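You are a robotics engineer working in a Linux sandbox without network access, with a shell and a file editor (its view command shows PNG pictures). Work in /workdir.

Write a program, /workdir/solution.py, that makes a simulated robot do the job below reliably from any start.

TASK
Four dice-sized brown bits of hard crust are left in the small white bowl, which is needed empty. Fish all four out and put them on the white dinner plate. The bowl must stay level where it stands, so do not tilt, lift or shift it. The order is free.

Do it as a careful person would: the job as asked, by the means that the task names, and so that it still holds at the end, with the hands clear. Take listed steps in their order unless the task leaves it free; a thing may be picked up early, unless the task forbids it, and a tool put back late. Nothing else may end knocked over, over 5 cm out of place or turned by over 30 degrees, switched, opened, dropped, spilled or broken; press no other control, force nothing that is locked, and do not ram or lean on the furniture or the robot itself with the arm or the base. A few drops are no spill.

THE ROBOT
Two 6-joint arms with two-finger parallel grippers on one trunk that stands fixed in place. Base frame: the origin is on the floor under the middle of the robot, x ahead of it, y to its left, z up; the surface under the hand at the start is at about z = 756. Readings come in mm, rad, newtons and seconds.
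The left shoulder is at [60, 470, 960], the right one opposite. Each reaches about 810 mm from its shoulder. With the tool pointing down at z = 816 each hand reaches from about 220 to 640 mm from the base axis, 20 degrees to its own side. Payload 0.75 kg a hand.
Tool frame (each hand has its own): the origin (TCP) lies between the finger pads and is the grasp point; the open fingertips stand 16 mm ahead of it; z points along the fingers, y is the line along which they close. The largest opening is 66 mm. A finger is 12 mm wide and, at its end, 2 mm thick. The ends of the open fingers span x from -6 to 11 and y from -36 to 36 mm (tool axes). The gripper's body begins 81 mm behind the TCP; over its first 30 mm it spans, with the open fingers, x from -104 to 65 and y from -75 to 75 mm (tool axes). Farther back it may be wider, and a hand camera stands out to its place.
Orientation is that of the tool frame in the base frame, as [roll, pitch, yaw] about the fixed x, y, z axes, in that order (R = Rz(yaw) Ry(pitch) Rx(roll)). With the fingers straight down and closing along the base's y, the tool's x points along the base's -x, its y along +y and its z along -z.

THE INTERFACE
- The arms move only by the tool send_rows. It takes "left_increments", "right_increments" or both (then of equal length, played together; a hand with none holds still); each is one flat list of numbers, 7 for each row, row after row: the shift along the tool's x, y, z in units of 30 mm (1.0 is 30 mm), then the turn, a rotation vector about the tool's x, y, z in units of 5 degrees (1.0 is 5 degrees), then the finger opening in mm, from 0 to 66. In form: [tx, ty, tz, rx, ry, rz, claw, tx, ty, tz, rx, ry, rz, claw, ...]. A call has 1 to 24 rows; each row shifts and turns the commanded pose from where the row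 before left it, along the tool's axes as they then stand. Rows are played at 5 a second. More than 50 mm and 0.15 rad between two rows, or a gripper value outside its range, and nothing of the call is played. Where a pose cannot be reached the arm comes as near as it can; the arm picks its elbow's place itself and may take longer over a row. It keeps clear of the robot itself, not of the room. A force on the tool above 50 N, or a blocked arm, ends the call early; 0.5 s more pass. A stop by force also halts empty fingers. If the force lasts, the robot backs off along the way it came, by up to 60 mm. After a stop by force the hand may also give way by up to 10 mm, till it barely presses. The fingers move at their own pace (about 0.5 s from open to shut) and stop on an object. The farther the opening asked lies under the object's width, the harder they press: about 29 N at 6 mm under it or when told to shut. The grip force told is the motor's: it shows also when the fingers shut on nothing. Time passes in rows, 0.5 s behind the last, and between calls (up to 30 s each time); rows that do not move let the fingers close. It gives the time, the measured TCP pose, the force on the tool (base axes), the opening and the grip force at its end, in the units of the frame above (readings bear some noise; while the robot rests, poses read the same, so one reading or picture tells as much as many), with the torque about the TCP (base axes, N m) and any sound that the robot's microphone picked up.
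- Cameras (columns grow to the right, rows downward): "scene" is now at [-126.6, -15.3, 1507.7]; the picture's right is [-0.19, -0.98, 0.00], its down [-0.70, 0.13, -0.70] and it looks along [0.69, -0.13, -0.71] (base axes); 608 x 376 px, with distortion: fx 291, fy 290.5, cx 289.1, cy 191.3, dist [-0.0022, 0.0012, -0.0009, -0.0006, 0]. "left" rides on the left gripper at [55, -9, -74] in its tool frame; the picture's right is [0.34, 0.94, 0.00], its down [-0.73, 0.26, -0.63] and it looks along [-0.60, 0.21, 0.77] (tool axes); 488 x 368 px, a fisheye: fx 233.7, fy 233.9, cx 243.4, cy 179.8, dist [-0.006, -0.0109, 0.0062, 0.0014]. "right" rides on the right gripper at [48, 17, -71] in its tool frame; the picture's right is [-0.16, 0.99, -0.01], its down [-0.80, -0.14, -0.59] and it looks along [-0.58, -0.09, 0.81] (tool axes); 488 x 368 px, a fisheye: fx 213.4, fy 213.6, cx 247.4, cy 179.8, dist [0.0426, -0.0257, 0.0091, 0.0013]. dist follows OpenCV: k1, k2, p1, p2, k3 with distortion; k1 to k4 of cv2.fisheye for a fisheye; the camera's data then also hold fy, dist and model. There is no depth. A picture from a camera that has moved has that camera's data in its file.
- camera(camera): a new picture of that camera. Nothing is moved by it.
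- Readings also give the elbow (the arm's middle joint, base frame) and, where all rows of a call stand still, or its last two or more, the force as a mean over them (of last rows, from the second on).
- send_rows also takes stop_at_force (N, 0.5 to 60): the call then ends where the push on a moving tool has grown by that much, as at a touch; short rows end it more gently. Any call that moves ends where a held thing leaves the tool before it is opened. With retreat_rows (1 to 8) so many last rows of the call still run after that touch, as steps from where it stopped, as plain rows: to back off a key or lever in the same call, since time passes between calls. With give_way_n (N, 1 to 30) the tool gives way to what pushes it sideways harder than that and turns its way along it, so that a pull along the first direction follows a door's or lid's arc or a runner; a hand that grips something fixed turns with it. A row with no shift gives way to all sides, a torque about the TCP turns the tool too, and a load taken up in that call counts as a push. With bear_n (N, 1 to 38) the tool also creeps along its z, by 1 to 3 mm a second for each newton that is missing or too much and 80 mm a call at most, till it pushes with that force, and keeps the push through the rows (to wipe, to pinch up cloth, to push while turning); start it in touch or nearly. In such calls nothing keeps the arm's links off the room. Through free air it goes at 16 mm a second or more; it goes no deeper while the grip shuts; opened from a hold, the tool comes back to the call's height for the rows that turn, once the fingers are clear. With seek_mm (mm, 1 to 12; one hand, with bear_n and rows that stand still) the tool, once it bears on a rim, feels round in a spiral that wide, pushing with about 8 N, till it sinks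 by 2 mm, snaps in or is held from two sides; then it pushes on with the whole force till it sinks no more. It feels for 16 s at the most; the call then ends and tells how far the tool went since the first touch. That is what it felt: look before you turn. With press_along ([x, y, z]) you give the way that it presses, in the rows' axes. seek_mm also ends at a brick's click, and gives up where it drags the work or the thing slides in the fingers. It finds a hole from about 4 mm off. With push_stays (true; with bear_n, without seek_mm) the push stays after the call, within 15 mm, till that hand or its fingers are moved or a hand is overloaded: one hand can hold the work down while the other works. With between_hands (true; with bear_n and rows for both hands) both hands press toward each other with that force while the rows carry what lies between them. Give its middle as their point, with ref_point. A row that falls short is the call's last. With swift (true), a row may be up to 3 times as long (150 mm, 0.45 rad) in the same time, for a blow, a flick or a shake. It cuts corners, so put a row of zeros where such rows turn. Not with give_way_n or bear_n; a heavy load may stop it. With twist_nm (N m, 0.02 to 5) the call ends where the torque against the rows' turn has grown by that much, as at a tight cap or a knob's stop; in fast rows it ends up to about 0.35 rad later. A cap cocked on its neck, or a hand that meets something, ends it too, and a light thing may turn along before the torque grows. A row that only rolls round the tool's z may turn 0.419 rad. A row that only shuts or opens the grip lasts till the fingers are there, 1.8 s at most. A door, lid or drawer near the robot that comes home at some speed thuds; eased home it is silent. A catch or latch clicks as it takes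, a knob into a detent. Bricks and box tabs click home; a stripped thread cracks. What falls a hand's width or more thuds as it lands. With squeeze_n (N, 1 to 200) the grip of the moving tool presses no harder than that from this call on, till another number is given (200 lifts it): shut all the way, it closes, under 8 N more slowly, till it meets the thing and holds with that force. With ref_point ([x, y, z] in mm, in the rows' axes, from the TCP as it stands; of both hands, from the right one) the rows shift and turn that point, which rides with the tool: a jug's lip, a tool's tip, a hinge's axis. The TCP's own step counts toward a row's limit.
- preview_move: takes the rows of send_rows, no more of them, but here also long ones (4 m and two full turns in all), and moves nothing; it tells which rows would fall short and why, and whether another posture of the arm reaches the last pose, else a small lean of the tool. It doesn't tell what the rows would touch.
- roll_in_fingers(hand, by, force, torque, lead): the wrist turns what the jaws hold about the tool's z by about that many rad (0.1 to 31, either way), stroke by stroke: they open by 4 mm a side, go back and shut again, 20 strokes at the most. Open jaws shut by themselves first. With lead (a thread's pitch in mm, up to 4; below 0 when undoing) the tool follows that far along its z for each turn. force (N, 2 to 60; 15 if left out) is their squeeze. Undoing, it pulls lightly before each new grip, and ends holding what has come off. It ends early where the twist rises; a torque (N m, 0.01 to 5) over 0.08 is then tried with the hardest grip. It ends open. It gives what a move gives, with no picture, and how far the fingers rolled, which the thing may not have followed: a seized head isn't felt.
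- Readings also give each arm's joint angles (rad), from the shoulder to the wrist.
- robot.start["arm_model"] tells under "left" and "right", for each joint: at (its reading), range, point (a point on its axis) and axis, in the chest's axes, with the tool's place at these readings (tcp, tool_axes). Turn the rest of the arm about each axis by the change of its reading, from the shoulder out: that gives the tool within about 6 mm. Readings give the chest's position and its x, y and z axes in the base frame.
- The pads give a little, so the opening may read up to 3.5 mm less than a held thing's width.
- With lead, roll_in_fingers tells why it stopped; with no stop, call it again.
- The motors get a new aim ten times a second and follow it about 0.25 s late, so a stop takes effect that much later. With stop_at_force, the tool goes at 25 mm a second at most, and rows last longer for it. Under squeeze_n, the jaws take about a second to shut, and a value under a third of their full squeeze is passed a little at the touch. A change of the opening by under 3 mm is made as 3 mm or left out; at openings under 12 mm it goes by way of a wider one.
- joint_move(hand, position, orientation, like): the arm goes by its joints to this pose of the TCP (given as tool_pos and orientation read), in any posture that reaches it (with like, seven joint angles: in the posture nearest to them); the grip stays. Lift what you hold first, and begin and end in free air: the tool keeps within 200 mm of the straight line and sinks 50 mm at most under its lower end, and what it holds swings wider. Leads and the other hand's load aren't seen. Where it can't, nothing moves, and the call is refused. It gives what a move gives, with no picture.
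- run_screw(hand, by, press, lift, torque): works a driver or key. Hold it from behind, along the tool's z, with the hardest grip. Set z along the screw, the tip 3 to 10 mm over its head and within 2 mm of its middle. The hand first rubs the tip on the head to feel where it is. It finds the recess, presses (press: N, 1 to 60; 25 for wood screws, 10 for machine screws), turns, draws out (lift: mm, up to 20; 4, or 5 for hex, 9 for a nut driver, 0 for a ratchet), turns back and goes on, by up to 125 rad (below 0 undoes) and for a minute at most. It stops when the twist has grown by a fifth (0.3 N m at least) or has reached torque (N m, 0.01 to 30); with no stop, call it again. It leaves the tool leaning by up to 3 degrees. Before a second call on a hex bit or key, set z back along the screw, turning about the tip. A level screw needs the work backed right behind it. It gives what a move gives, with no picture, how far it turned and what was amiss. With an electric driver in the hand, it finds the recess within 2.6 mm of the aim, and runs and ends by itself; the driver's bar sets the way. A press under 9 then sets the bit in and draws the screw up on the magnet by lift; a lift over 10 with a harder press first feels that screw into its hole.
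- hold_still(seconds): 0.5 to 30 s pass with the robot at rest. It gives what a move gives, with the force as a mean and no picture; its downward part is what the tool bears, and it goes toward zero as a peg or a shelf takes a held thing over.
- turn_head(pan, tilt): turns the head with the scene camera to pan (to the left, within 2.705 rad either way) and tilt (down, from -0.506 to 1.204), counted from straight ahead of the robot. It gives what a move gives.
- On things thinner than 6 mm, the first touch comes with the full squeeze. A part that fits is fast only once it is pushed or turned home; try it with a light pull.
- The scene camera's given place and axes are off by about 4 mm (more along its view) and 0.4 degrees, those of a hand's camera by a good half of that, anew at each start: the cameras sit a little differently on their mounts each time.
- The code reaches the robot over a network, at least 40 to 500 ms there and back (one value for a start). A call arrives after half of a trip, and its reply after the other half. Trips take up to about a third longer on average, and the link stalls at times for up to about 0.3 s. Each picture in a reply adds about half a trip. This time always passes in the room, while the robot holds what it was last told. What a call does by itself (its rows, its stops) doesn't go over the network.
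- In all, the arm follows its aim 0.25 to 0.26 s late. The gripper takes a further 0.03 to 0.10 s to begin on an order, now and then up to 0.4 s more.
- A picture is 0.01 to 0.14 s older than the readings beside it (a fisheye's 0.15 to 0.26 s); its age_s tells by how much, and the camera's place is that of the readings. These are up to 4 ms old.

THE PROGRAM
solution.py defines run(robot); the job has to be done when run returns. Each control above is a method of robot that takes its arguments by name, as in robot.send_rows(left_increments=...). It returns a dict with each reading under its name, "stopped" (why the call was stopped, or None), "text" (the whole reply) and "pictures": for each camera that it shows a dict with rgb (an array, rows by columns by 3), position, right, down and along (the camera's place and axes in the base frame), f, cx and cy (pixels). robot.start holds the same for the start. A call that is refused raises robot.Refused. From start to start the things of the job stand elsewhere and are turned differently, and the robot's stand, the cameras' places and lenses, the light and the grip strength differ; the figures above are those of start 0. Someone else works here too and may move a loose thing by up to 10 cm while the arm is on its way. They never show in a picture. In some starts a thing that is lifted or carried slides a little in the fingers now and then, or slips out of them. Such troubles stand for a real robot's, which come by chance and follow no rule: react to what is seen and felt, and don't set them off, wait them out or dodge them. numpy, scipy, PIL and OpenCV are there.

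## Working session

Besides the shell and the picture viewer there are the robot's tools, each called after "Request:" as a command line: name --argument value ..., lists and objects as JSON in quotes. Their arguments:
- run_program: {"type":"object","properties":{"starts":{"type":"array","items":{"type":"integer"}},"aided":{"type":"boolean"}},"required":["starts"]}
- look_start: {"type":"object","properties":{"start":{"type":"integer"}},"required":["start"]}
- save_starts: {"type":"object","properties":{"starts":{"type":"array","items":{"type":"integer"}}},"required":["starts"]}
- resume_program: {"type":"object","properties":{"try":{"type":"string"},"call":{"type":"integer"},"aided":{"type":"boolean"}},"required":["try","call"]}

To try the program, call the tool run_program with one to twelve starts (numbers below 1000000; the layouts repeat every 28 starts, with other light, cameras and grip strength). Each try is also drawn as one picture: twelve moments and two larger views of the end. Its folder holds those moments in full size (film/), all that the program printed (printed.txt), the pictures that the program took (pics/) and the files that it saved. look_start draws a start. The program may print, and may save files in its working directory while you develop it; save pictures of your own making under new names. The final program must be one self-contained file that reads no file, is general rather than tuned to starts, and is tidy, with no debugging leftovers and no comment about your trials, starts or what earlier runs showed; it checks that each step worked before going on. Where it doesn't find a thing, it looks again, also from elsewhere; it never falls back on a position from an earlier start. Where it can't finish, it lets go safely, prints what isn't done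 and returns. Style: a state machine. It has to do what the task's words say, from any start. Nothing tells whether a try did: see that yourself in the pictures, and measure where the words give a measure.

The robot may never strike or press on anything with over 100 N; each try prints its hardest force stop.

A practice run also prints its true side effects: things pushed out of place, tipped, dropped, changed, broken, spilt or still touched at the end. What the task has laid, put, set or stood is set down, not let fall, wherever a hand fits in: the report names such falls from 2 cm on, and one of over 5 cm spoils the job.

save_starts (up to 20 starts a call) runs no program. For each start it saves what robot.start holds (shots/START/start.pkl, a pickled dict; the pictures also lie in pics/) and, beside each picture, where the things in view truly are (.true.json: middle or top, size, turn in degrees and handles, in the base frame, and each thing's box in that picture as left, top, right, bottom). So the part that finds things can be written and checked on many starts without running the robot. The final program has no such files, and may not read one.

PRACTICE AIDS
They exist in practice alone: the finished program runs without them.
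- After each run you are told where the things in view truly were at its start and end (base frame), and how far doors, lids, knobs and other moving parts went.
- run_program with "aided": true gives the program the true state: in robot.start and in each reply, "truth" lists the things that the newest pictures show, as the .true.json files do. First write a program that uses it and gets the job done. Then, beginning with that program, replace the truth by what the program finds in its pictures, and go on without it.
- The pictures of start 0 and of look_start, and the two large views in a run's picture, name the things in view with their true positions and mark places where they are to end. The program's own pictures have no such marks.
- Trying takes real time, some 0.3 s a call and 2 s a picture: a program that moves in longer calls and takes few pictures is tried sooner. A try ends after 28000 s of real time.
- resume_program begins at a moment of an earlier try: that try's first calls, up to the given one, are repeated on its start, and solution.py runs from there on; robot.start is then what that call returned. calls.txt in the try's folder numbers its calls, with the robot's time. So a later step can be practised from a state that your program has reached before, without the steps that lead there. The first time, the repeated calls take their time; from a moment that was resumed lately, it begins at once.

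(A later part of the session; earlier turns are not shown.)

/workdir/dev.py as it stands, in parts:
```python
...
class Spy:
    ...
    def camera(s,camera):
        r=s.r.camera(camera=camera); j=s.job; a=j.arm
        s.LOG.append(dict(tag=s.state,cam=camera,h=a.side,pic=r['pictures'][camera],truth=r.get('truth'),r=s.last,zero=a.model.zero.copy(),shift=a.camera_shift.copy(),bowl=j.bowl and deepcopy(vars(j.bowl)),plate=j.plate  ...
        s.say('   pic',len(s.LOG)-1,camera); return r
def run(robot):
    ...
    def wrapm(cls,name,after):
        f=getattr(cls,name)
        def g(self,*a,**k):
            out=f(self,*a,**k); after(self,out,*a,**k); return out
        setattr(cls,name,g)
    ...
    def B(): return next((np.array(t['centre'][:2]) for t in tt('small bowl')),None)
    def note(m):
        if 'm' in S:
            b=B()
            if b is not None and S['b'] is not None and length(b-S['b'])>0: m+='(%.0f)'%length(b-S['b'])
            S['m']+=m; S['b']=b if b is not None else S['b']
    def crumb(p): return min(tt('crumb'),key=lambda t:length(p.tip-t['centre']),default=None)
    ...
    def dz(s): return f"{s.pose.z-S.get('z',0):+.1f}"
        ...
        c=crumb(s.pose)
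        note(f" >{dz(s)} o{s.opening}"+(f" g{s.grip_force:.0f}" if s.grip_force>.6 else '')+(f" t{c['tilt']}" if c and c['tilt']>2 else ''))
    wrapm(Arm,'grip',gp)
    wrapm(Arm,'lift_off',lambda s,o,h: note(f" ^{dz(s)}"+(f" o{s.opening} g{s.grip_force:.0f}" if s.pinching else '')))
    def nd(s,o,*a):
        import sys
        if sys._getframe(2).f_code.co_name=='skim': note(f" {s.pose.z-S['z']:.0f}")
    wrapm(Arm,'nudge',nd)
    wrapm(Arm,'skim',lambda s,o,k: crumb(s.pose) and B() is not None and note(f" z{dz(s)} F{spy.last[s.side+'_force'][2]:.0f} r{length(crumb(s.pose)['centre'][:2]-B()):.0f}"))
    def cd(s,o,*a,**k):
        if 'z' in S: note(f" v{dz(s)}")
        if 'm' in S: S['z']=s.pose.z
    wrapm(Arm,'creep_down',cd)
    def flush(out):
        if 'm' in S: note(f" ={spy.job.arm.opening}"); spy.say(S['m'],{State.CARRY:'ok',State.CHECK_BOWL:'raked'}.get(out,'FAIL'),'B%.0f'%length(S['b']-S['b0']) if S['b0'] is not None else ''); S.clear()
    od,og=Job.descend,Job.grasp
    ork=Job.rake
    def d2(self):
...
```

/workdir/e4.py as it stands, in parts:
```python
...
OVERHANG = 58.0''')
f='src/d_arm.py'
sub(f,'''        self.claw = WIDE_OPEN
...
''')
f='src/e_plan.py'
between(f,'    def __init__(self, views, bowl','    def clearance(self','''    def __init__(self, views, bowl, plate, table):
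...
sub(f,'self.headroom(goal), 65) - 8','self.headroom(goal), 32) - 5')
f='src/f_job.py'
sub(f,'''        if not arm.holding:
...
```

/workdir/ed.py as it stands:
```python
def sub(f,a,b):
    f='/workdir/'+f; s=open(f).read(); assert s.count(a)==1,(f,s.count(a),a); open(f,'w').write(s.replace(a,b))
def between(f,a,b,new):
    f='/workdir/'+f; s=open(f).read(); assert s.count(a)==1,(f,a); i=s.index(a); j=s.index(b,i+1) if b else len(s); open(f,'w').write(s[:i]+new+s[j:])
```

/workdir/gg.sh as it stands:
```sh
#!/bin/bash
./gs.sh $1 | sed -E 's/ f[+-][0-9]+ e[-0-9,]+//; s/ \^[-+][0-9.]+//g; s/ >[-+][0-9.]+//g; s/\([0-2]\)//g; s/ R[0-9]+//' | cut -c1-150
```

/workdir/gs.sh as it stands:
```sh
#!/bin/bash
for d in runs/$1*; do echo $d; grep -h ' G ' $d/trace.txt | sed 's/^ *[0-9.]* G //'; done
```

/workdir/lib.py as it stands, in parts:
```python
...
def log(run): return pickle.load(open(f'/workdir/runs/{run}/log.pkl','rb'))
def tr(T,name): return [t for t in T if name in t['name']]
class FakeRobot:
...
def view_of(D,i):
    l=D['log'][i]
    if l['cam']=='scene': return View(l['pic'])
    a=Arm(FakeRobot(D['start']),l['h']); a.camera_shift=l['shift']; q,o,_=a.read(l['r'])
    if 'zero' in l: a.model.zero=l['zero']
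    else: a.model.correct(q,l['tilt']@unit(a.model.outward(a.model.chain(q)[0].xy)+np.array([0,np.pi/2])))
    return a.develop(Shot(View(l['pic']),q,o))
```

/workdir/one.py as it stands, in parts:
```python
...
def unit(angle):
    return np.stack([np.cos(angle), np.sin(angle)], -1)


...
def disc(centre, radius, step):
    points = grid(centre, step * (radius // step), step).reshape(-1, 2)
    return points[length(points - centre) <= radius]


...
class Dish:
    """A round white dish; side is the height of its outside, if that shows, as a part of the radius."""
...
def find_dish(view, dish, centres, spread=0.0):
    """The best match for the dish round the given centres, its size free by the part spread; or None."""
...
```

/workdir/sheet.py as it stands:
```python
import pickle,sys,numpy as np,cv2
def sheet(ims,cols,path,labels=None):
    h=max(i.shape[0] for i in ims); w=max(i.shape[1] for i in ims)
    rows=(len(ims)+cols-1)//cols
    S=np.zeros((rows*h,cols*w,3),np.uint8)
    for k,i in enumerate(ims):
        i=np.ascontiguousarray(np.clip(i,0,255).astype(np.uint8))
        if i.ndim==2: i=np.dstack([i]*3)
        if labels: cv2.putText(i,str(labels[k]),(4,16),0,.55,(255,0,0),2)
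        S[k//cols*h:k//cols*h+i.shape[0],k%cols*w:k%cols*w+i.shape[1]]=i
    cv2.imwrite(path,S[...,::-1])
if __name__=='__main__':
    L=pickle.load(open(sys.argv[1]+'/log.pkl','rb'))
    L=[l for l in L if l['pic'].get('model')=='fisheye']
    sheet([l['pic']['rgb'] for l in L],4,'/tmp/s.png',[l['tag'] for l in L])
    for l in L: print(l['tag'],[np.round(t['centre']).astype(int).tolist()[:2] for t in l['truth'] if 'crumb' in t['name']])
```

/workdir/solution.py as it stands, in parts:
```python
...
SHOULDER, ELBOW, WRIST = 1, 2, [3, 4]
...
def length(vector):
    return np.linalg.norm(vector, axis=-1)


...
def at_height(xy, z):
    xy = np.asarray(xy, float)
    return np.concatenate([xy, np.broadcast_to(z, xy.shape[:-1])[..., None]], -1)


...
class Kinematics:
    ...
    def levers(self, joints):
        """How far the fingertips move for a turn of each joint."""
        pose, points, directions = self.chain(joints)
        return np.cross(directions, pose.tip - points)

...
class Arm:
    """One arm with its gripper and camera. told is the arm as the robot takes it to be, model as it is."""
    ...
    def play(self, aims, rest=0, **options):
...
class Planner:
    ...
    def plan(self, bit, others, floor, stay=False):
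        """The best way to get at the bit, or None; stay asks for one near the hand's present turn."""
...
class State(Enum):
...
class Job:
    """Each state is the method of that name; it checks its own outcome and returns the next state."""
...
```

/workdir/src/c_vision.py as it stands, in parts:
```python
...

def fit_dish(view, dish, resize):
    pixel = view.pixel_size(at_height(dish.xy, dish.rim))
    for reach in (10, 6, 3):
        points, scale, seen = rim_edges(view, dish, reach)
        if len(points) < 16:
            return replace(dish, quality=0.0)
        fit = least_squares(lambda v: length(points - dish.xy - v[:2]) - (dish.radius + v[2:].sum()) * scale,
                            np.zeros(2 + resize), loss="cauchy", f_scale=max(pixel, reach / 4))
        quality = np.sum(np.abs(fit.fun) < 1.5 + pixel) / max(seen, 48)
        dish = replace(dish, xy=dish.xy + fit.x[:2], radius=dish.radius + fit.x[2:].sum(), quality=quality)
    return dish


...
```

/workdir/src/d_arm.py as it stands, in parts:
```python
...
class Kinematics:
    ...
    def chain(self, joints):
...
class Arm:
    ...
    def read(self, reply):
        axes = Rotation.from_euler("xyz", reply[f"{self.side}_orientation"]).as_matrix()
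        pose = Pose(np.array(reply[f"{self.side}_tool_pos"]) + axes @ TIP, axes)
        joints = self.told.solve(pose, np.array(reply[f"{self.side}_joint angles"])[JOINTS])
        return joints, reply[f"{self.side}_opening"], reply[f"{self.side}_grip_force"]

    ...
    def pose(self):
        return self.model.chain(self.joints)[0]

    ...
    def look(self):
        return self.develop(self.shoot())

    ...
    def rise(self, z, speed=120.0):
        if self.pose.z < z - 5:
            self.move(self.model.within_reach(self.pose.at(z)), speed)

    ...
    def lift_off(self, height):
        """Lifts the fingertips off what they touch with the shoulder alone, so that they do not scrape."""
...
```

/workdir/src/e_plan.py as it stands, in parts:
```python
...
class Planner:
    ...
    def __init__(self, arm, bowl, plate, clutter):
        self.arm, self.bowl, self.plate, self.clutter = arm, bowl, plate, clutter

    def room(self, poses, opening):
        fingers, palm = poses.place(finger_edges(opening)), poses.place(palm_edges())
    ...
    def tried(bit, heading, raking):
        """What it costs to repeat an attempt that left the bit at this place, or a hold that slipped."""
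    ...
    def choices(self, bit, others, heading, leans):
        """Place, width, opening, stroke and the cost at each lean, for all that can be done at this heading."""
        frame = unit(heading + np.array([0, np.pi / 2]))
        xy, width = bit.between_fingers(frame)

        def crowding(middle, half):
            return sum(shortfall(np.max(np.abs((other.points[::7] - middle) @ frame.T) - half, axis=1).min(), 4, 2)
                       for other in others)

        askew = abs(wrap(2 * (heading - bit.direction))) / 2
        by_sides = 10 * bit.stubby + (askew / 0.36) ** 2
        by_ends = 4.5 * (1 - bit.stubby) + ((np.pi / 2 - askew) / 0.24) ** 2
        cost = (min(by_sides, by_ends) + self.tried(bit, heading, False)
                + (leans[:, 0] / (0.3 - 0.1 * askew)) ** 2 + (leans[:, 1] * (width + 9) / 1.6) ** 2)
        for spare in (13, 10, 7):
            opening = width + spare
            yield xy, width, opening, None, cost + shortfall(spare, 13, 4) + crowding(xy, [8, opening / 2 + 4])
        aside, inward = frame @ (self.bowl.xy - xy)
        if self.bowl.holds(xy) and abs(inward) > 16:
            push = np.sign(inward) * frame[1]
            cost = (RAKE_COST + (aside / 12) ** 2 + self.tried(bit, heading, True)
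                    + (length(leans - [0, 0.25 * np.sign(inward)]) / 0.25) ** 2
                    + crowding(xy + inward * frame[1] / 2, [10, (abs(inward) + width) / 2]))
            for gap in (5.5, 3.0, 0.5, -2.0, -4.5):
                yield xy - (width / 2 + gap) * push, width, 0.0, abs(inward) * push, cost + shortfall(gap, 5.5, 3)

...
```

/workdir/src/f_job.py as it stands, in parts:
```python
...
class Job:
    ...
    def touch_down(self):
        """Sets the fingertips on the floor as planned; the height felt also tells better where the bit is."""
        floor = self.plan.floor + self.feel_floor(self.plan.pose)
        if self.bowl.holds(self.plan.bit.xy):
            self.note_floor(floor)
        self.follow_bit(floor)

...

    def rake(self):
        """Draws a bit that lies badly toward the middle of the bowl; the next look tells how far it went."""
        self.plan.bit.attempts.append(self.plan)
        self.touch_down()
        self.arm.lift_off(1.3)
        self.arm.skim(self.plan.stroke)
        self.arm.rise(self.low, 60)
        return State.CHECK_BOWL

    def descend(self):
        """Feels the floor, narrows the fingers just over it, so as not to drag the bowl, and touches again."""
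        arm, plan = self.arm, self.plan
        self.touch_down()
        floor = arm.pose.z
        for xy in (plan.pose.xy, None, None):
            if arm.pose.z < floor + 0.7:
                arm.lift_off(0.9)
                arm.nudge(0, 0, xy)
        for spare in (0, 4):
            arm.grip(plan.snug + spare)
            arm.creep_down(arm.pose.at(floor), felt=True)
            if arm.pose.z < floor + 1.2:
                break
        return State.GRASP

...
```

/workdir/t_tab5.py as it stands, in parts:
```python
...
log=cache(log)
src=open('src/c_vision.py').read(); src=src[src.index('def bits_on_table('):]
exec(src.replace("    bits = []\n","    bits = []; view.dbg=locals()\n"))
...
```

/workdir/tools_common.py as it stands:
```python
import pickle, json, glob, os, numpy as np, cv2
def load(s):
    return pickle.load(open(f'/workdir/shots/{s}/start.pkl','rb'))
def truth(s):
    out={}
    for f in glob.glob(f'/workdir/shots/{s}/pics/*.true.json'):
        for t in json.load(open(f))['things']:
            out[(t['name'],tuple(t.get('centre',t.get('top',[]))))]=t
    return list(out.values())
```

```bash
cd /workdir && awk '$1>248 && $1<266' runs/042_start33/trace.txt | cut -c1-200; echo; awk '$1>418 && $1<512' runs/042_start34/trace.txt | grep -v "   g \|dish\|pic" | cut -c1-170
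```

```text
 248.9       g [297.6 186.  776.2] [-1.3, 1.4, 12.1] ([314, 177, 778], 51.0, 0, 18) [[344.0, 156.0]] o 0.0 23.2
 250.2       g [297.5 186.2 776. ] [-7.8, 7.5, 14.0] ([314, 177, 778], 51.0, 0, 18) [[344.0, 156.0]] o 0.0 22.6
 250.2    felt -0.5
 250.2    bits [311.1 132.6]:238 [307.8 177.8]:156
 251.4       g [297.6 186.1 776.4] [9.6, -8.9, 1.8] ([314, 177, 778], 51.0, 0, 18) [[344.0, 156.0]] o 0.0 23.5
 252.7       g [297.5 186.1 776.5] [7.6, -7.9, -1.2] ([314, 176, 778], 51.0, 0, 18) [[344.0, 156.0]] o 0.0 22.6
 254.0       g [298.  185.7 776.6] [11.1, -10.0, -3.6] ([314, 176, 778], 51.0, 0, 18) [[345.0, 156.0]] o 0.0 23.0
 255.3       g [298.  185.7 776.7] [4.2, -5.1, -6.2] ([314, 176, 778], 51.0, 0, 18) [[345.0, 156.0]] o 0.0 23.3
 256.6       g [298.4 185.4 777.7] [7.3, -6.1, -7.6] ([314, 176, 778], 51.0, 0, 18) [[345.0, 156.0]] o 0.0 22.6
 259.4       skim [323.7 163.4 780.8] [4.5, -3.0, -4.4] ([335, 159, 778], 49.0, 0, 18) [[356.0, 147.0]] o 0.0 23.3
 261.7    move [323.7 163.4 849.6] h49 l[  3.4 -11. ] err [-1.2  1.4 -0.7] F [-0.4, 1.6, -8.8] o 0.0
 261.7 G 231s l3,-20 w12/0 R4 c18x12 a-2 r36 $8 f-1 e0,2(1) ^+1.7(1) z+4.7 F-4 r24(14) =0.0 raked B14
 261.7 CHECK_BOWL
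 263.8    move [341.6 162.4 946.1] h49 l[0. 0.] err [-0.4 -0.3 -1.2] F [-0.5, 0.5, -8.6] o 65.7
 263.8    pic 23 left
 263.8    dish [349.7 149.8] R68.7 q1.00
 263.8    bits [323.7 122.7]:247 [329.3 161.1]:163
 263.8    plan [323.7 122.7] [321.5 120.5 777.8] h49 l[25.8  0. ] o33 a67 room 5.1 head 76 $12.3
 263.8    plan [329.3 161.1] [328.4 161.7 777.2] h-41 l[8.6 2.9] o30 a88 room 6.1 head 43 $2.2
 263.8 APPROACH

 420.4 GRASP
 422.2       grip [438.3  89.1 758.6] [-0.3, 0.3, 5.4] ([436, 99, 761], -19.0, 6, 18) [[402.0, 126.0]] o 8.9 21.2
 422.2 LIFT
 427.7    move [437.6  88.3 768.3] h158 l[22.6 -5.8] err [-0.5  1.1 -3.4] F [5.6, -6.7, -9.8] o 8.6
 429.8    move [411.6 108.7 770.8] h158 l[ 6.7 -1.7] err [ 0.1 -0.2 -0.3] F [-11.5, 11.9, 3.5] o 8.6
 431.7    move [411.7 108.6 827.6] h158 l[ 6.5 -2. ] err [-0.6  0.6 -1.1] F [0.1, 1.0, -8.9] o 8.6
 431.7 G 401s l23,-6 w11/24 R5 c18x12 a-4 r44 $19 f+1 e0,0 ^+1.8 >+2.1 o14.3 v+0.2 >+0.1 o8.9 g21 t6 ^+3.5 o8.6 g21 =8.6 ok B0
 431.7 CARRY
 434.8    move [627.8 190.6 827.6] h177 l[12.2 -5.3] err [ -0.6  -1.  -32.2] F [-26.6, 12.7, 1.2] o 8.6
 434.8 SET_DOWN
 436.4    move [624.3 190.7 782.7] h177 l[11.1 -4.8] err [ 1.  -0.2 -0.8] F [5.1, -2.4, 5.4] o 8.6
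 438.0    move [624.3 190.7 766.7] h177 l[11.1 -4.8] err [-0.1 -1.1  0.4] F [3.6, -1.0, 5.5] o 8.6
 442.6    felt 2.7
 443.5       grip [623.5 191.4 757.9] [-24.2, 13.1, 5.3] ([622, 193, 762], 0.0, 0, 18) [[402.0, 126.0]] o 16.7 0.0
 446.5    move [623.3 190.9 827.6] h177 l[11.3 -4.5] err [ 0.5 -1.   0. ] F [0.1, 0.3, -7.9] o 16.7
 446.5 CHECK_PLATE
 448.1    move [579.2 185.1 923.4] h177 l[ 7.4 -3.6] err [1.3 1.  0.4] F [2.9, -0.3, -7.3] o 65.6
 448.1    bits [591.7 152.4]:158 [591.  188.9]:170 [622.6 189.1]:120
 448.1 CHECK_BOWL
 451.0    move [395.7 117.3 925.2] h177 l[0. 0.] err [-1.2 -1.1  1.9] F [14.7, -14.6, -1.0] o 65.6
 451.0    bits
 451.0 CHECK_PLATE
 453.9    move [580.3 184.1 923.3] h177 l[ 7.7 -3.8] err [-2.6  2.3 -4.7] F [-24.9, 13.7, -5.0] o 65.6
 453.9    bits [591.8 152.5]:160 [591.2 189.1]:173 [622.7 189.1]:118
 453.9 SEARCH
 459.9    move [492.7 162.  925.2] h-85 l[0. 0.] err [ 0.8 -0.2  3.4] F [22.6, -16.6, 2.3] o 65.6
 459.9    plan [487.1 190.2] [487.3 190.5 750.5] h-126 l[2.9 0. ] o25 a6 room 5.7 head 65 $0.3
 459.9 APPROACH
 463.1    move [487.3 190.5 898.6] h-126 l[2.9 0. ] err [-0.2 -1.8  1.4] F [19.3, -14.6, 0.5] o 65.6
 464.5    move [487.3 190.5 827.6] h-126 l[2.9 0. ] err [ 0.5 -1.3  2.1] F [1.8, -1.4, 5.5] o 65.6
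 464.5    plan [487.1 190.4] [486.9 189.7 750.8] h-110 l[-5.7  0. ] o23 a0 room 5.5 head 79 $0.3
 464.5 ALIGN
 466.7       grip [488.2 189.7 829.2] [3.2, -1.3, 5.0] ([487, 196, 757], -106.0, 75, 21) [[402.0, 126.0]] o 23.0 0.1
 468.2    move [486.9 189.7 817.6] h-110 l[-5.7  0. ] err [ 0.6  0.1 -0.5] F [2.2, -3.0, 5.1] o 23.0
 470.1    move [486.9 189.7 776.8] h-110 l[-5.7  0. ] err [ 0.5 -0.1 -0.6] F [0.8, 1.1, 4.5] o 23.0
 470.1 DESCEND
 472.0    move [487.9 192.7 759.8] h-110 l[-5.7  0. ] err [ 0.7 -0.3 -0.8] F [0.6, -1.6, 5.9] o 23.0
 479.3    felt -0.4
 486.0       grip [488.  193.2 751.1] [4.8, -2.4, -3.2] ([487, 196, 757], -106.0, 75, 21) [[402.0, 126.0]] o 13.0 0.1
 487.8 GRASP
 489.0       grip [488.  193.8 750.4] [-10.8, 7.0, 4.8] ([487, 196, 757], -110.0, 76, 21) [[402.0, 126.0]] o 7.8 11.2
 489.0 LIFT
 493.6    move [489.1 193.1 827.6] h-110 l[-6. -0.] err [-0.5 -0.7  0.8] F [4.4, -3.1, -8.2] o 6.2
 493.6 G 470s l-6,0 w10/23 R6 c21x11 a-4 r117 $0 f-0 e-1,-1 ^+2.1 >+0.7 o13.0 t75 v-0.0 >+0.0 o7.8 g11 t76 ^+3.6 o7.8 g11 =6.2 ok B0
 493.6 CARRY
 496.3    move [626.3 153.2 827.6] h-150 l[  9.1 -15.1] err [-1.9  2.4 -3.7] F [-23.7, 13.1, 1.8] o 6.2
 496.3 SET_DOWN
 498.4    move [625.1 154.1 782.7] h-150 l[  8.5 -14.1] err [ 3.  -1.9  0. ] F [0.4, 0.2, 3.9] o 6.2
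 499.9    move [625.1 154.1 766.7] h-150 l[  8.5 -14.1] err [ 0.9 -0.6 -0.9] F [-2.0, 0.0, 4.7] o 6.2
 504.6    felt 0.3
 505.6       grip [625.8 153.5 758.8] [15.9, -9.6, 8.9] ([622, 157, 763], -155.0, 75, 21) [[402.0, 126.0]] o 13.8 0.0
 509.3    move [624.  154.6 827.6] h-150 l[  8.7 -14.5] err [-0.2  0.5  1.2] F [0.0, -1.0, -7.2] o 14.0
 509.3 CHECK_PLATE
 510.9    move [579.7 182.4 923.2] h-150 l[ 4.5 -7.4] err [ 0.1 -0.7  1.8] F [9.8, -7.0, -4.3] o 65.6
 510.9    bits [591. 154.]:165 [621.  152.1]:85 [590.3 190.7]:173 [622.2 190.7]:115
 510.9 WITHDRAW
```

```bash
cd /workdir && cat lib.py; cat show.py; cat ed.py; cat t_rim.py | head -30
```

```text
import sys,pickle,glob,time
from sheet import sheet
from cam import dots,Cam
from tools_common import load,truth
exec(''.join(open(f).read() for f in sorted(glob.glob('/workdir/src/*.py'))))
np.set_printoptions(suppress=True,linewidth=200,precision=1)
def log(run): return pickle.load(open(f'/workdir/runs/{run}/log.pkl','rb'))
def tr(T,name): return [t for t in T if name in t['name']]
class FakeRobot:
    def __init__(s,st): s.start=st
def dish(d): return Dish(**{k:v for k,v in d.items() if k!='wall'})
def true_dishes(T):
    tb=tr(T,'small bowl')[0]; tp=tr(T,'dinner plate')[0]; z=tb['foot_top_z']
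    return Dish(np.array(tb['centre'][:2]),tb['size'][0]/2,z[1],z[0]+4,.8),Dish(np.array(tp['centre'][:2]),tp['size'][0]/2,z[0]+24,z[0]+5,0)
def true_bit(t):
    g=grid([0,0],15,.5).reshape(-1,2); g=g[(abs(g[:,0])<t['size'][0]/2-1.2)&(abs(g[:,1])<t['size'][1]/2-1.2)]
    return Bit(g@unit(np.radians(t['yaw'])+np.array([0,np.pi/2]))+t['centre'][:2])
def view_of(D,i):
    l=D['log'][i]
    if l['cam']=='scene': return View(l['pic'])
    a=Arm(FakeRobot(D['start']),l['h']); a.camera_shift=l['shift']; q,o,_=a.read(l['r'])
    if 'zero' in l: a.model.zero=l['zero']
    else: a.model.correct(q,l['tilt']@unit(a.model.outward(a.model.chain(q)[0].xy)+np.array([0,np.pi/2])))
    return a.develop(Shot(View(l['pic']),q,o))
from lib import *
D=log(sys.argv[1]); L=D['log']; I=[int(a) for a in sys.argv[2:]]
sheet([L[i]['pic']['rgb'] for i in I],min(len(I),3) if len(I)!=4 else 4,'/tmp/s.png',[f'{i} {L[i]["tag"]}' for i in I])
for i in I:
    if L[i]['truth']: print(i,[(np.int32(t['centre']).tolist(),t['yaw'],t['tilt']) for t in tr(L[i]['truth'],'crumb')+tr(L[i]['truth'],'small bowl')])
def sub(f,a,b):
    f='/workdir/'+f; s=open(f).read(); assert s.count(a)==1,(f,s.count(a),a); open(f,'w').write(s.replace(a,b))
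def between(f,a,b,new):
    f='/workdir/'+f; s=open(f).read(); assert s.count(a)==1,(f,a); i=s.index(a); j=s.index(b,i+1) if b else len(s); open(f,'w').write(s[:i]+new+s[j:])
from lib import *
D=log(sys.argv[1]); ims=[]; lab=[]
for w in ([-.5,-.5,1],[-1,0.2,.8]):
  for i in map(int,sys.argv[2:]):
    l=D['log'][i]; v=view_of(D,i); b=Dish(**D['log'][max(i,6)]['bowl']); v.pale=v.colour@np.float32(w)
    if i<6: b=Dish(**l['bowl'])
    c=disc(b.xy,130,6.); sc=outline_score(v,b,c,b.radius); f=fit_dish(v,replace(b,xy=c[sc.argmax()]),True)
    im=np.uint8(np.clip((v.pale+.5)*400,0,255))[...,None].repeat(3,2).copy()
    out,s,z=outline(v,f,f.xy,f.radius,60)
    for p in v.project(at_height(f.xy+out*(f.radius*s)[:,None],z)): cv2.circle(im,tuple(np.int32(p)),1,(255,0,0),-1)
    ims.append(im); lab.append(f'{i} s{sc.max():.2f} R{f.radius:.1f} q{f.quality:.2f}')
sheet(ims,len(ims)//2,'/tmp/s.png',lab)
```

```bash
cd /workdir && cp -r src old/src_042 && cat > exp11.py <<'EOF'

RAKE_COST=-30
def skim(self, stroke):
    count, movers = int(length(stroke) / 4) + 1, [SHOULDER, *WRIST]
    step, change, aims = at_height(stroke, 2.4) / count, np.zeros(6), []
    for _ in range(count):
        change[movers] += np.linalg.lstsq(self.model.levers(self.joints + change)[movers].T, step, rcond=0.08)[0]
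        aims.append(self.aim + change)
    self.robot.camera(camera=self.side)
    for i in range(0,count,2):
        self.play(aims[i:i+2]); self.robot.camera(camera=self.side)
Arm.skim=skim
_al=Job.align
def align(s):
    if s.plan.stroke is None or s.visits[State.RAKE]>=5: return State.WITHDRAW
    return _al(s)
Job.align=align
EOF
cat src/*.py exp11.py dev.py > solution.py
```

```text
(no output)
```

Request:
run_program --starts '[33,29,38]' --aided true

```text
start 33: the program ran to its end; ended at 281 s after 190 calls; force stops 0; side effects: none; picture: runs/043_start33/film.png
truly, at the start (base frame, mm): crumb of crust middle [358.0, 138.0, 777.0], turned -3.0 degrees; dinner plate middle [560.0, 187.0, 781.0], turned 101.0 degrees; crumb of crust middle [358.0, 189.0, 777.0], turned -95.0 degrees; crumb of crust middle [322.0, 128.0, 777.0], turned 169.0 degrees; crumb of crust middle [315.0, 175.0, 778.0], turned 51.0 degrees; small bowl middle [345.0, 154.0, 799.0], turned 92.0 degrees; badge press lever middle [569.0, -2.0, 886.0], turned to -0.0 degrees (shut 0.0, open 21.0); nail polish cap middle [539.0, -209.0, 826.0], turned -90.0 degrees; badge blank middle [557.0, -129.0, 774.0], turned -72.0 degrees; badge press middle [612.0, 0.0, 839.0], turned -87.0 degrees; eraser middle [395.0, 391.0, 775.0], turned -80.0 degrees; blank coaster middle [359.0, 298.0, 772.0], turned 52.0 degrees; crumpled paper middle [289.0, 440.0, 792.0], turned 102.0 degrees; nail polish bottle middle [539.0, -209.0, 793.0], turned -90.0 degrees; glue stick cap middle [570.0, 442.0, 846.0], turned -90.0 degrees; whiteboard eraser middle [410.0, 501.0, 784.0], turned -100.0 degrees
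truly, at the end (base frame, mm): dinner plate middle [560.0, 187.0, 781.0], turned 101.0 degrees; crumb of crust middle [347.0, 187.0, 777.0], turned -81.0 degrees; crumb of crust middle [324.0, 126.0, 777.0], turned 171.0 degrees; crumb of crust middle [335.0, 158.0, 778.0], turned 47.0 degrees; small bowl middle [346.0, 152.0, 799.0], turned 94.0 degrees; blank coaster middle [359.0, 298.0, 772.0], turned 52.0 degrees; eraser middle [395.0, 391.0, 775.0], turned -80.0 degrees; crumpled paper middle [289.0, 440.0, 792.0], turned 102.0 degrees; badge press lever middle [569.0, -2.0, 886.0], turned to -0.0 degrees (shut 0.0, open 21.0); glue stick cap middle [570.0, 442.0, 846.0], turned -90.0 degrees; whiteboard eraser middle [410.0, 501.0, 784.0], turned -100.0 degrees; nail polish cap middle [539.0, -209.0, 826.0], turned -90.0 degrees; top coat cap middle [564.0, -268.0, 826.0], turned -90.0 degrees; glue stick middle [570.0, 442.0, 807.0], turned -90.0 degrees; badge press middle [612.0, 0.0, 839.0], turned -87.0 degrees; crumpled paper middle [300.0, 540.0, 792.0], turned 90.0 degrees
truly, parts that move: badge press lever turns from 0 (shut) to 21 (open) degrees: -0 at the start, -0 to -0 on the way, -0 at the end; label maker z key slides from 0 (shut) to 2 (open) mm: -0 at the start, -0 to -0 on the way, -0 at the end; label maker a key slides from 0 (shut) to 2 (open) mm: -0 at the start, -0 to -0 on the way, -0 at the end; label maker s key slides from 0 (shut) to 2 (open) mm: -0 at the start, -0 to -0 on the way, -0 at the end; label maker d key slides from 0 (shut) to 2 (open) mm: -0 at the start, -0 to -0 on the way, -0 at the end; desk top drawer slides from 0 (shut) to 447 (open) mm: 0 at the start, 0 to 0 on the way, 0 at the end; heat press start button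 slides from 0 (shut) to 2 (open) mm: -0 at the start, -0 to -0 on the way, -0 at the end
LOCA1 APPR6 RAKE5 bowl 2

start 29: the program ran to its end; ended at 186 s after 183 calls; force stops 0; side effects: none; picture: runs/043_start29/film.png
truly, at the start (base frame, mm): dinner plate middle [542.0, 774.0, 770.0], turned -150.0 degrees; crumb of crust middle [403.0, 622.0, 766.0], turned 53.0 degrees; crumb of crust middle [405.0, 571.0, 766.0], turned -85.0 degrees; crumb of crust middle [368.0, 587.0, 766.0], turned 103.0 degrees; small bowl middle [404.0, 589.0, 787.0], turned 145.0 degrees
truly, at the end (base frame, mm): dinner plate middle [542.0, 774.0, 770.0], turned -150.0 degrees; crumb of crust middle [425.0, 628.0, 766.0], turned 49.0 degrees; crumb of crust middle [418.0, 592.0, 766.0], turned -97.0 degrees; crumb of crust middle [389.0, 609.0, 766.0], turned 100.0 degrees; small bowl middle [416.0, 602.0, 787.0], turned 138.0 degrees; blank coaster middle [364.0, 770.0, 761.0], turned 145.0 degrees; eraser middle [259.0, 832.0, 764.0], turned -64.0 degrees; badge press lever middle [693.0, 653.0, 875.0], turned to -0.0 degrees (shut 0.0, open 21.0); crumpled paper middle [174.0, 777.0, 781.0], turned -176.0 degrees; badge blank middle [679.0, 538.0, 763.0], turned -14.0 degrees; glue stick cap middle [361.0, 986.0, 835.0], turned -47.0 degrees; badge press middle [725.0, 683.0, 828.0], turned -47.0 degrees; whiteboard eraser middle [203.0, 922.0, 773.0], turned -57.0 degrees; glue stick middle [361.0, 986.0, 796.0], turned -47.0 degrees; gold bangle middle [488.0, 968.0, 763.0], turned -47.0 degrees; desk top drawer middle [376.0, 816.0, 587.0], slid to 46.2 (shut 0.0, open 447.0)
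truly, parts that move: badge press lever turns from 0 (shut) to 21 (open) degrees: -0 at the start, -0 to -0 on the way, -0 at the end; desk top drawer slides from 0 (shut) to 447 (open) mm: 46.2 at the start, 46.2 to 46.2 on the way, 46.2 at the end; heat press start button slides from 0 (shut) to 2 (open) mm: -0 at the start, -0 to -0 on the way, -0 at the end
LOCA1 APPR6 RAKE5 bowl 18

start 38: the program ran to its end; ended at 204 s after 175 calls; force stops 0; side effects: none; picture: runs/043_start38/film.png
truly, at the start (base frame, mm): crumb of crust middle [424.0, 44.0, 774.0], turned 72.0 degrees; dinner plate middle [644.0, 142.0, 778.0], turned 1.0 degrees; crumb of crust middle [428.0, 80.0, 774.0], turned -74.0 degrees; crumb of crust middle [387.0, 32.0, 774.0], turned -13.0 degrees; crumb of crust middle [382.0, 74.0, 773.0], turned -67.0 degrees; small bowl middle [414.0, 58.0, 795.0], turned 88.0 degrees; badge press lever middle [563.0, -53.0, 883.0], turned to -0.0 degrees (shut 0.0, open 21.0); nail polish cap middle [496.0, -221.0, 822.0], turned -76.0 degrees; nail polish bottle middle [496.0, -221.0, 789.0], turned -76.0 degrees; eraser middle [416.0, 367.0, 771.0], turned 137.0 degrees; blank coaster middle [494.0, 284.0, 769.0], turned 110.0 degrees; badge blank middle [546.0, -177.0, 770.0], turned -95.0 degrees; crumpled paper middle [367.0, 445.0, 788.0], turned 125.0 degrees; top coat cap middle [565.0, -302.0, 822.0], turned -95.0 degrees; gel polish cap middle [599.0, -255.0, 822.0], turned -95.0 degrees; badge press middle [606.0, -59.0, 836.0], turned -98.0 degrees
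truly, at the end (base frame, mm): crumb of crust middle [423.0, 45.0, 774.0], turned 71.0 degrees; dinner plate middle [644.0, 142.0, 778.0], turned 1.0 degrees; crumb of crust middle [431.0, 70.0, 774.0], turned -76.0 degrees; crumb of crust middle [387.0, 32.0, 774.0], turned -13.0 degrees; crumb of crust middle [381.0, 66.0, 773.0], turned -66.0 degrees; small bowl middle [414.0, 58.0, 795.0], turned 88.0 degrees; badge press lever middle [563.0, -53.0, 883.0], turned to -0.0 degrees (shut 0.0, open 21.0); blank coaster middle [494.0, 284.0, 769.0], turned 110.0 degrees; badge press middle [606.0, -59.0, 836.0], turned -98.0 degrees; nail polish cap middle [496.0, -221.0, 822.0], turned -76.0 degrees; eraser middle [416.0, 367.0, 771.0], turned 137.0 degrees; badge blank middle [546.0, -177.0, 770.0], turned -95.0 degrees; nail polish bottle middle [496.0, -221.0, 789.0], turned -76.0 degrees; top coat cap middle [565.0, -302.0, 822.0], turned -95.0 degrees; top coat bottle middle [565.0, -302.0, 789.0], turned -95.0 degrees; gel polish cap middle [599.0, -255.0, 822.0], turned -95.0 degrees
truly, parts that move: badge press lever turns from 0 (shut) to 21 (open) degrees: -0 at the start, -0 to -0 on the way, -0 at the end; label maker z key slides from 0 (shut) to 2 (open) mm: -0 at the start, -0 to -0 on the way, -0 at the end; label maker a key slides from 0 (shut) to 2 (open) mm: -0 at the start, -0 to -0 on the way, -0 at the end; label maker s key slides from 0 (shut) to 2 (open) mm: -0 at the start, -0 to -0 on the way, -0 at the end; label maker delete button slides from 0 (shut) to 2 (open) mm: -0 at the start, -0 to -0 on the way, -0 at the end; heat press start button slides from 0 (shut) to 2 (open) mm: -0 at the start, -0 to -0 on the way, -0 at the end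; desk top drawer slides from 0 (shut) to 447 (open) mm: 0 at the start, 0 to 0 on the way, 0 at the end; label maker x key slides from 0 (shut) to 2 (open) mm: -0 at the start, -0 to -0 on the way, -0 at the end
RAKE was interrupted: out of reach
APPROACH was interrupted: out of reach
LOCA1 APPR7 RAKE5 bowl 0
```

```bash
cd /workdir && ./gg.sh 043; cat > t_drag.py <<'EOF'
from lib import *
import os
for run in [r for r in sorted(os.listdir('runs')) if r[:3] in sys.argv[1:]]:
    D=log(run); print(run); first=None; o=''
    for i,l in enumerate(D['log']):
        if l['tag']!='RAKE':
            if o: print(o)
            first=None; o=''; continue
        v=view_of(D,i); b=Dish(**l['bowl'])
        f=find_dish(v,b,disc(b.xy,24,3.0),0.0)
        a=Arm(FakeRobot(D['start']),l['h']); q=a.read(l['r'])[0]; a.model.zero=l['zero']; p=a.model.chain(q)[0]
        tb=np.array(tr(l['truth'],'small bowl')[0]['centre'][:2]) if tr(l['truth'],'small bowl') else np.nan*np.ones(2)
        if first is None: first=f and f.xy,tb,p; fr=unit(p.heading+np.array([0,np.pi/2])); o=f'{i}: {f and fr@(f.xy-b.xy)} '; continue
        o+=f"| s{length(p.xy-first[2].xy):.0f} z{p.z-first[2].z:+.1f} F{l['r'][l['h']+'_force'][2]:.0f} T{(fr@(tb-first[1]))[1]:.0f} "+(f"v{fr@(f.xy-first[0])} " if f and first[0] is not None else 'none ')
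EOF
python t_drag.py 043
```

```text
runs/043_start29
28s l0,14 w20/0 c22x12 a-86 r20 $-30 z+5.5 F-8 r10(5) =0.0 raked B5
65s l11,17 w14/0 c18x12 a26 r38 $-24 z+7.4 F-6 r28(9) =0.0 raked B8
100s l6,17 w13/0 c18x12 a19 r29 $-26 z+4.5 F-6 r28(9) =0.0 raked B8
131s l9,17 w11/0 c20x12 a5 r34 $-24 z+5.9 F-8 r28 =0.0 raked B1
161s l9,-17 w20/0 c20x12 a70 r27 $-24 z+6.3 F-10 r28 =0.0 raked B0
runs/043_start33
43s l0,-14 w15/0 c17x11 a51 r20 $-30 z+6.9 F-9 r20 =0.0 raked B0
88s l0,23 w12/0 c18x12 a-0 r35 $-29 z+6.6 F-5 r19(5) =0.0 raked B5
137s l0,14 w11/0 c18x12 a-3 r20 $-30 z+7.6 F-7 r12 =0.0 raked B0
184s l0,-14 w12/0 c17x11 a8 r21 $-23 z+6.1 F-9 r13 =0.0 raked B1
237s l17,-14 w15/0 c21x12 a17 r39 $-20 z+4.8 F-7 r34 =0.0 raked B3
runs/043_start38
35s l3,26 w11/0 c19x11 a-4 r24 $-27 =0.0 FAIL B0
60s l11,-26 w13/0 c17x11 a-45 r16 $-28 z+7.7 F-8 r17 =0.0 raked B0
103s l14,-26 w12/0 c17x11 a-37 r16 $-21 z+5.2 F-9 r16 =0.0 raked B0
135s l17,6 w17/0 c19x11 a-86 r30 $-17 z+6.4 F-7 r21 =0.0 raked B0
173s l11,-14 w19/0 c19x13 a72 r37 $-15 z+3.7 F-7 r34 =0.0 raked B0
043_start29
11: [-0.7 -0.6] | s7 z+2.1 F-7 T1 v[0.2 0.5] | s15 z+2.7 F-7 T5 v[0.4 4.6] | s19 z+3.7 F-8 T5 v[0.2 5.4] 
18: [ 2.  -1.7] | s7 z+2.2 F-9 T0 v[0.3 0.4] | s15 z+3.4 F-6 T4 v[0.6 3.4] | s23 z+5.6 F-7 T5 v[0.7 6.2] | s30 z+5.8 F-6 T9 v[1.8 8.9] 
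26: [ 3.5 -1.2] | s5 z+2.8 F-7 T0 v[ 0.5 -0.2] | s12 z+2.6 F-7 T1 v[-0.   0.8] | s21 z+3.0 F-6 T9 v[0.6 9.9] 
33: [ 4.3 -1.1] | s6 z-0.9 F-8 T0 v[0.  0.8] | s14 z+0.5 F-10 T1 v[0.3 1.5] | s17 z+1.7 F-8 T1 v[0.6 1.6] 
40: [ 0.6 -1.7] | s5 z+3.7 F-9 T0 v[-0.2  0.6] | s14 z+3.4 F-11 T0 v[-0.6  0.6] | s18 z+4.2 F-10 T0 v[-1.1  0.4] 
043_start33
11: [0.2 1.3] | s7 z+1.4 F-8 T0 v[-0.3 -0.7] | s13 z+3.0 F-9 T0 v[-0.2 -0.9] | s17 z+3.3 F-9 T0 v[-0.3 -1.3] 
18: [-1.2 -0.2] | s7 z+1.1 F-7 T0 v[ 0.  -0.2] | s14 z+2.1 F-7 T1 v[-0.   0.5] | s25 z+3.1 F-6 T3 v[-0.7  3. ] | s30 z+3.3 F-6 T5 v[-0.8  5.6] | s34 z+3.3 F-5 T6 v[-1.2  6.4] 
27: [-1.1 -1.4] | s8 z+2.7 F-6 T0 v[-0.3  0.4] | s17 z+4.7 F-5 T0 v[-0.5  0.5] | s20 z+4.7 F-7 T1 v[-0.1  0.7] 
34: [1.2 0.1] | s5 z+0.9 F-9 T0 v[-0.  -0.4] | s12 z+1.6 F-8 T0 v[ 0.  -0.6] | s14 z+2.5 F-9 T0 v[ 0.2 -0.8] 
41: [-0.5  0.3] | s6 z+2.8 F-8 T0 v[-0.  0.] | s14 z+2.1 F-8 T-1 v[-0.1 -1.7] | s20 z+2.7 F-7 T-2 v[-0.2 -2.7] 
043_start38
14: None | s3 z+4.1 F-8 T0 none | s11 z+4.1 F-8 T0 none | s15 z+3.6 F-8 T0 none 
22: None | s5 z+1.9 F-10 T0 none | s12 z+4.2 F-9 T0 none | s15 z+3.9 F-9 T0 none 
29: [-1.2  2.1] | s8 z+4.0 F-7 T0 v[-0.1 -0.1] | s13 z+4.4 F-6 T0 v[ 0.1 -0.6] | s18 z+4.6 F-7 T0 v[ 0.1 -0.8] 
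36: [-1.   0.6] | s5 z-0.4 F-7 T0 v[-0.  -0.8] | s13 z+0.8 F-6 T0 v[ 0.1 -1. ] | s15 z+1.3 F-7 T0 v[ 0.2 -0.7] 
```

```bash
cd /workdir && sed -e 's/f=find_dish(v,b,disc(b.xy,24,3.0),0.0)/f=fit_dish(v,b,False)/' -e 's/v{fr@(f.xy-first\[0\])} /v{fr@(f.xy-first[0])} q{f.quality:.2f}/' t_drag.py > t_drag2.py && python t_drag2.py 043 | tail -5; python show.py 043_start38 14 17 22 29
```

```text
043_start38
14: [0. 0.] | s3 z+4.1 F-8 T0 v[-1.3  3. ] q0.38| s11 z+4.1 F-8 T0 v[-0.8  2.2] q0.35| s15 z+3.6 F-8 T0 v[-1.2  4.5] q0.44
22: [0. 0.] | s5 z+1.9 F-10 T0 v[0. 0.] q0.00| s12 z+4.2 F-9 T0 v[0. 0.] q0.00| s15 z+3.9 F-9 T0 v[-1.3  4.2] q0.33
29: [-1.2  2.1] | s8 z+4.0 F-7 T0 v[-0.1 -0.1] q0.92| s13 z+4.4 F-6 T0 v[ 0.1 -0.6] q0.93| s18 z+4.6 F-7 T0 v[ 0.1 -0.8] q0.93
36: [-1.   0.6] | s5 z-0.4 F-7 T0 v[-0.  -0.8] q0.65| s13 z+0.8 F-6 T0 v[ 0.1 -1. ] q0.73| s15 z+1.3 F-7 T0 v[ 0.2 -0.7] q0.75
14 [([424, 44, 774], 72.0, 0), ([428, 80, 774], -74.0, 0), ([387, 32, 774], -13.0, 0), ([383, 74, 773], -67.0, 0), ([414, 58, 795], 88.0, 0)]
17 [([424, 44, 774], 72.0, 0), ([428, 80, 774], -74.0, 0), ([387, 32, 774], -13.0, 0), ([383, 74, 773], -67.0, 0), ([414, 58, 795], 88.0, 0)]
22 [([424, 44, 774], 72.0, 0), ([428, 80, 774], -74.0, 0), ([387, 32, 774], -13.0, 0), ([383, 74, 773], -67.0, 0), ([414, 58, 795], 88.0, 0)]
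29 [([423, 45, 774], 71.0, 0), ([428, 80, 774], -74.0, 0), ([387, 32, 774], -13.0, 0), ([383, 74, 773], -67.0, 0), ([414, 58, 795], 88.0, 0)]
```

View /tmp/s.png

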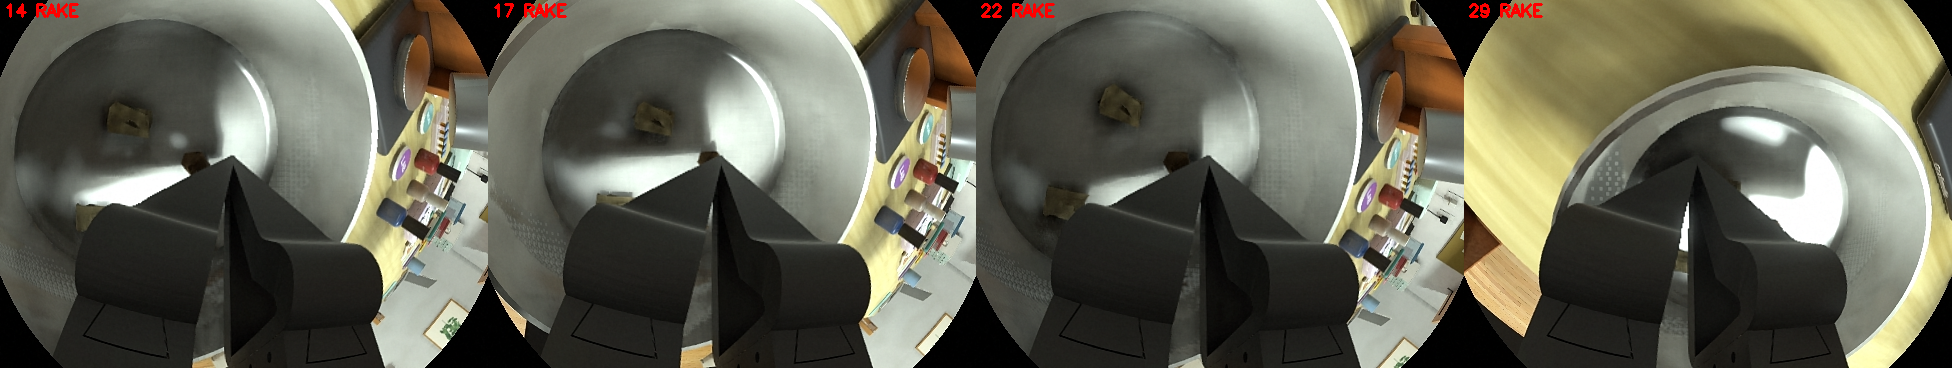

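```bash
cd /workdir && cat > e.py <<'EOF'
from ed import *
between('src/d_arm.py','    def skim(self, stroke):',None,'''    def skimming(self, stroke):
        """Aims that sweep the fingertips along a floor, rising a little so as not to jam what they push."""
        count, movers = int(length(stroke) / 3.5) + 1, [SHOULDER, *WRIST]
        step, change, aims = at_height(stroke, 2.0) / count, np.zeros(6), []
        for _ in range(count):
            change[movers] += np.linalg.lstsq(self.model.levers(self.joints + change)[movers].T, step, rcond=0.08)[0]
            aims.append(self.aim + change)
        return aims
''')
between('src/f_job.py','    def rake(self):','    def descend(self):','''    def rake(self):
        """Draws a bit that lies badly toward the middle of the bowl, but stops if the bowl begins to come along."""
        arm, plan = self.arm, self.plan
        plan.bit.attempts.append(plan)
        self.touch_down()
        arm.lift_off(1.0)
        before = fit_dish(arm.look(), self.bowl)
        for aim in arm.skimming(plan.stroke):
            arm.play([aim])
            drag = fit_dish(arm.look(), before).xy - before.xy
            if length(drag) > 2:
                self.planner.drag += drag
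                break
        arm.rise(self.low, 60)
        return State.CHECK_BOWL

''')
sub('src/c_vision.py','def fit_dish(view, dish, resize):','def fit_dish(view, dish, resize=False):')
sub('src/e_plan.py','''        self.arm, self.bowl, self.plate, self.clutter = arm, bowl, plate, clutter
''','''        self.arm, self.bowl, self.plate, self.clutter = arm, bowl, plate, clutter
        self.drag = np.zeros(2)
''')
sub('src/e_plan.py','''            cost = (RAKE_COST + (aside / 12) ** 2 + self.tried(bit, heading, True)
''','''            cost = (RAKE_COST + 3 * max(self.drag @ push, 0) + (aside / 12) ** 2 + self.tried(bit, heading, True)
''')
sub('dev.py','''    wrapm(Arm,'skim',lambda s,o,k: crumb(s.pose) and B() is not None and note(f" z{dz(s)} F{spy.last[s.side+'_force'][2]:.0f} r{length(crumb(s.pose)['centre'][:2]-B()):.0f}"))
''','''    ors=Arm.rise
    def rs(s,*a,**k):
        if spy.state=='RAKE' and crumb(s.pose) and B() is not None: note(f" z{dz(s)} s{length(s.pose.xy-spy.job.plan.pose.xy):.0f} r{length(crumb(s.pose)['centre'][:2]-B()):.0f} D{length(spy.job.planner.drag):.1f}")
        return ors(s,*a,**k)
    Arm.rise=rs
''')
EOF
python e.py && cat src/*.py dev.py > solution.py
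```

```text
(no output)
```

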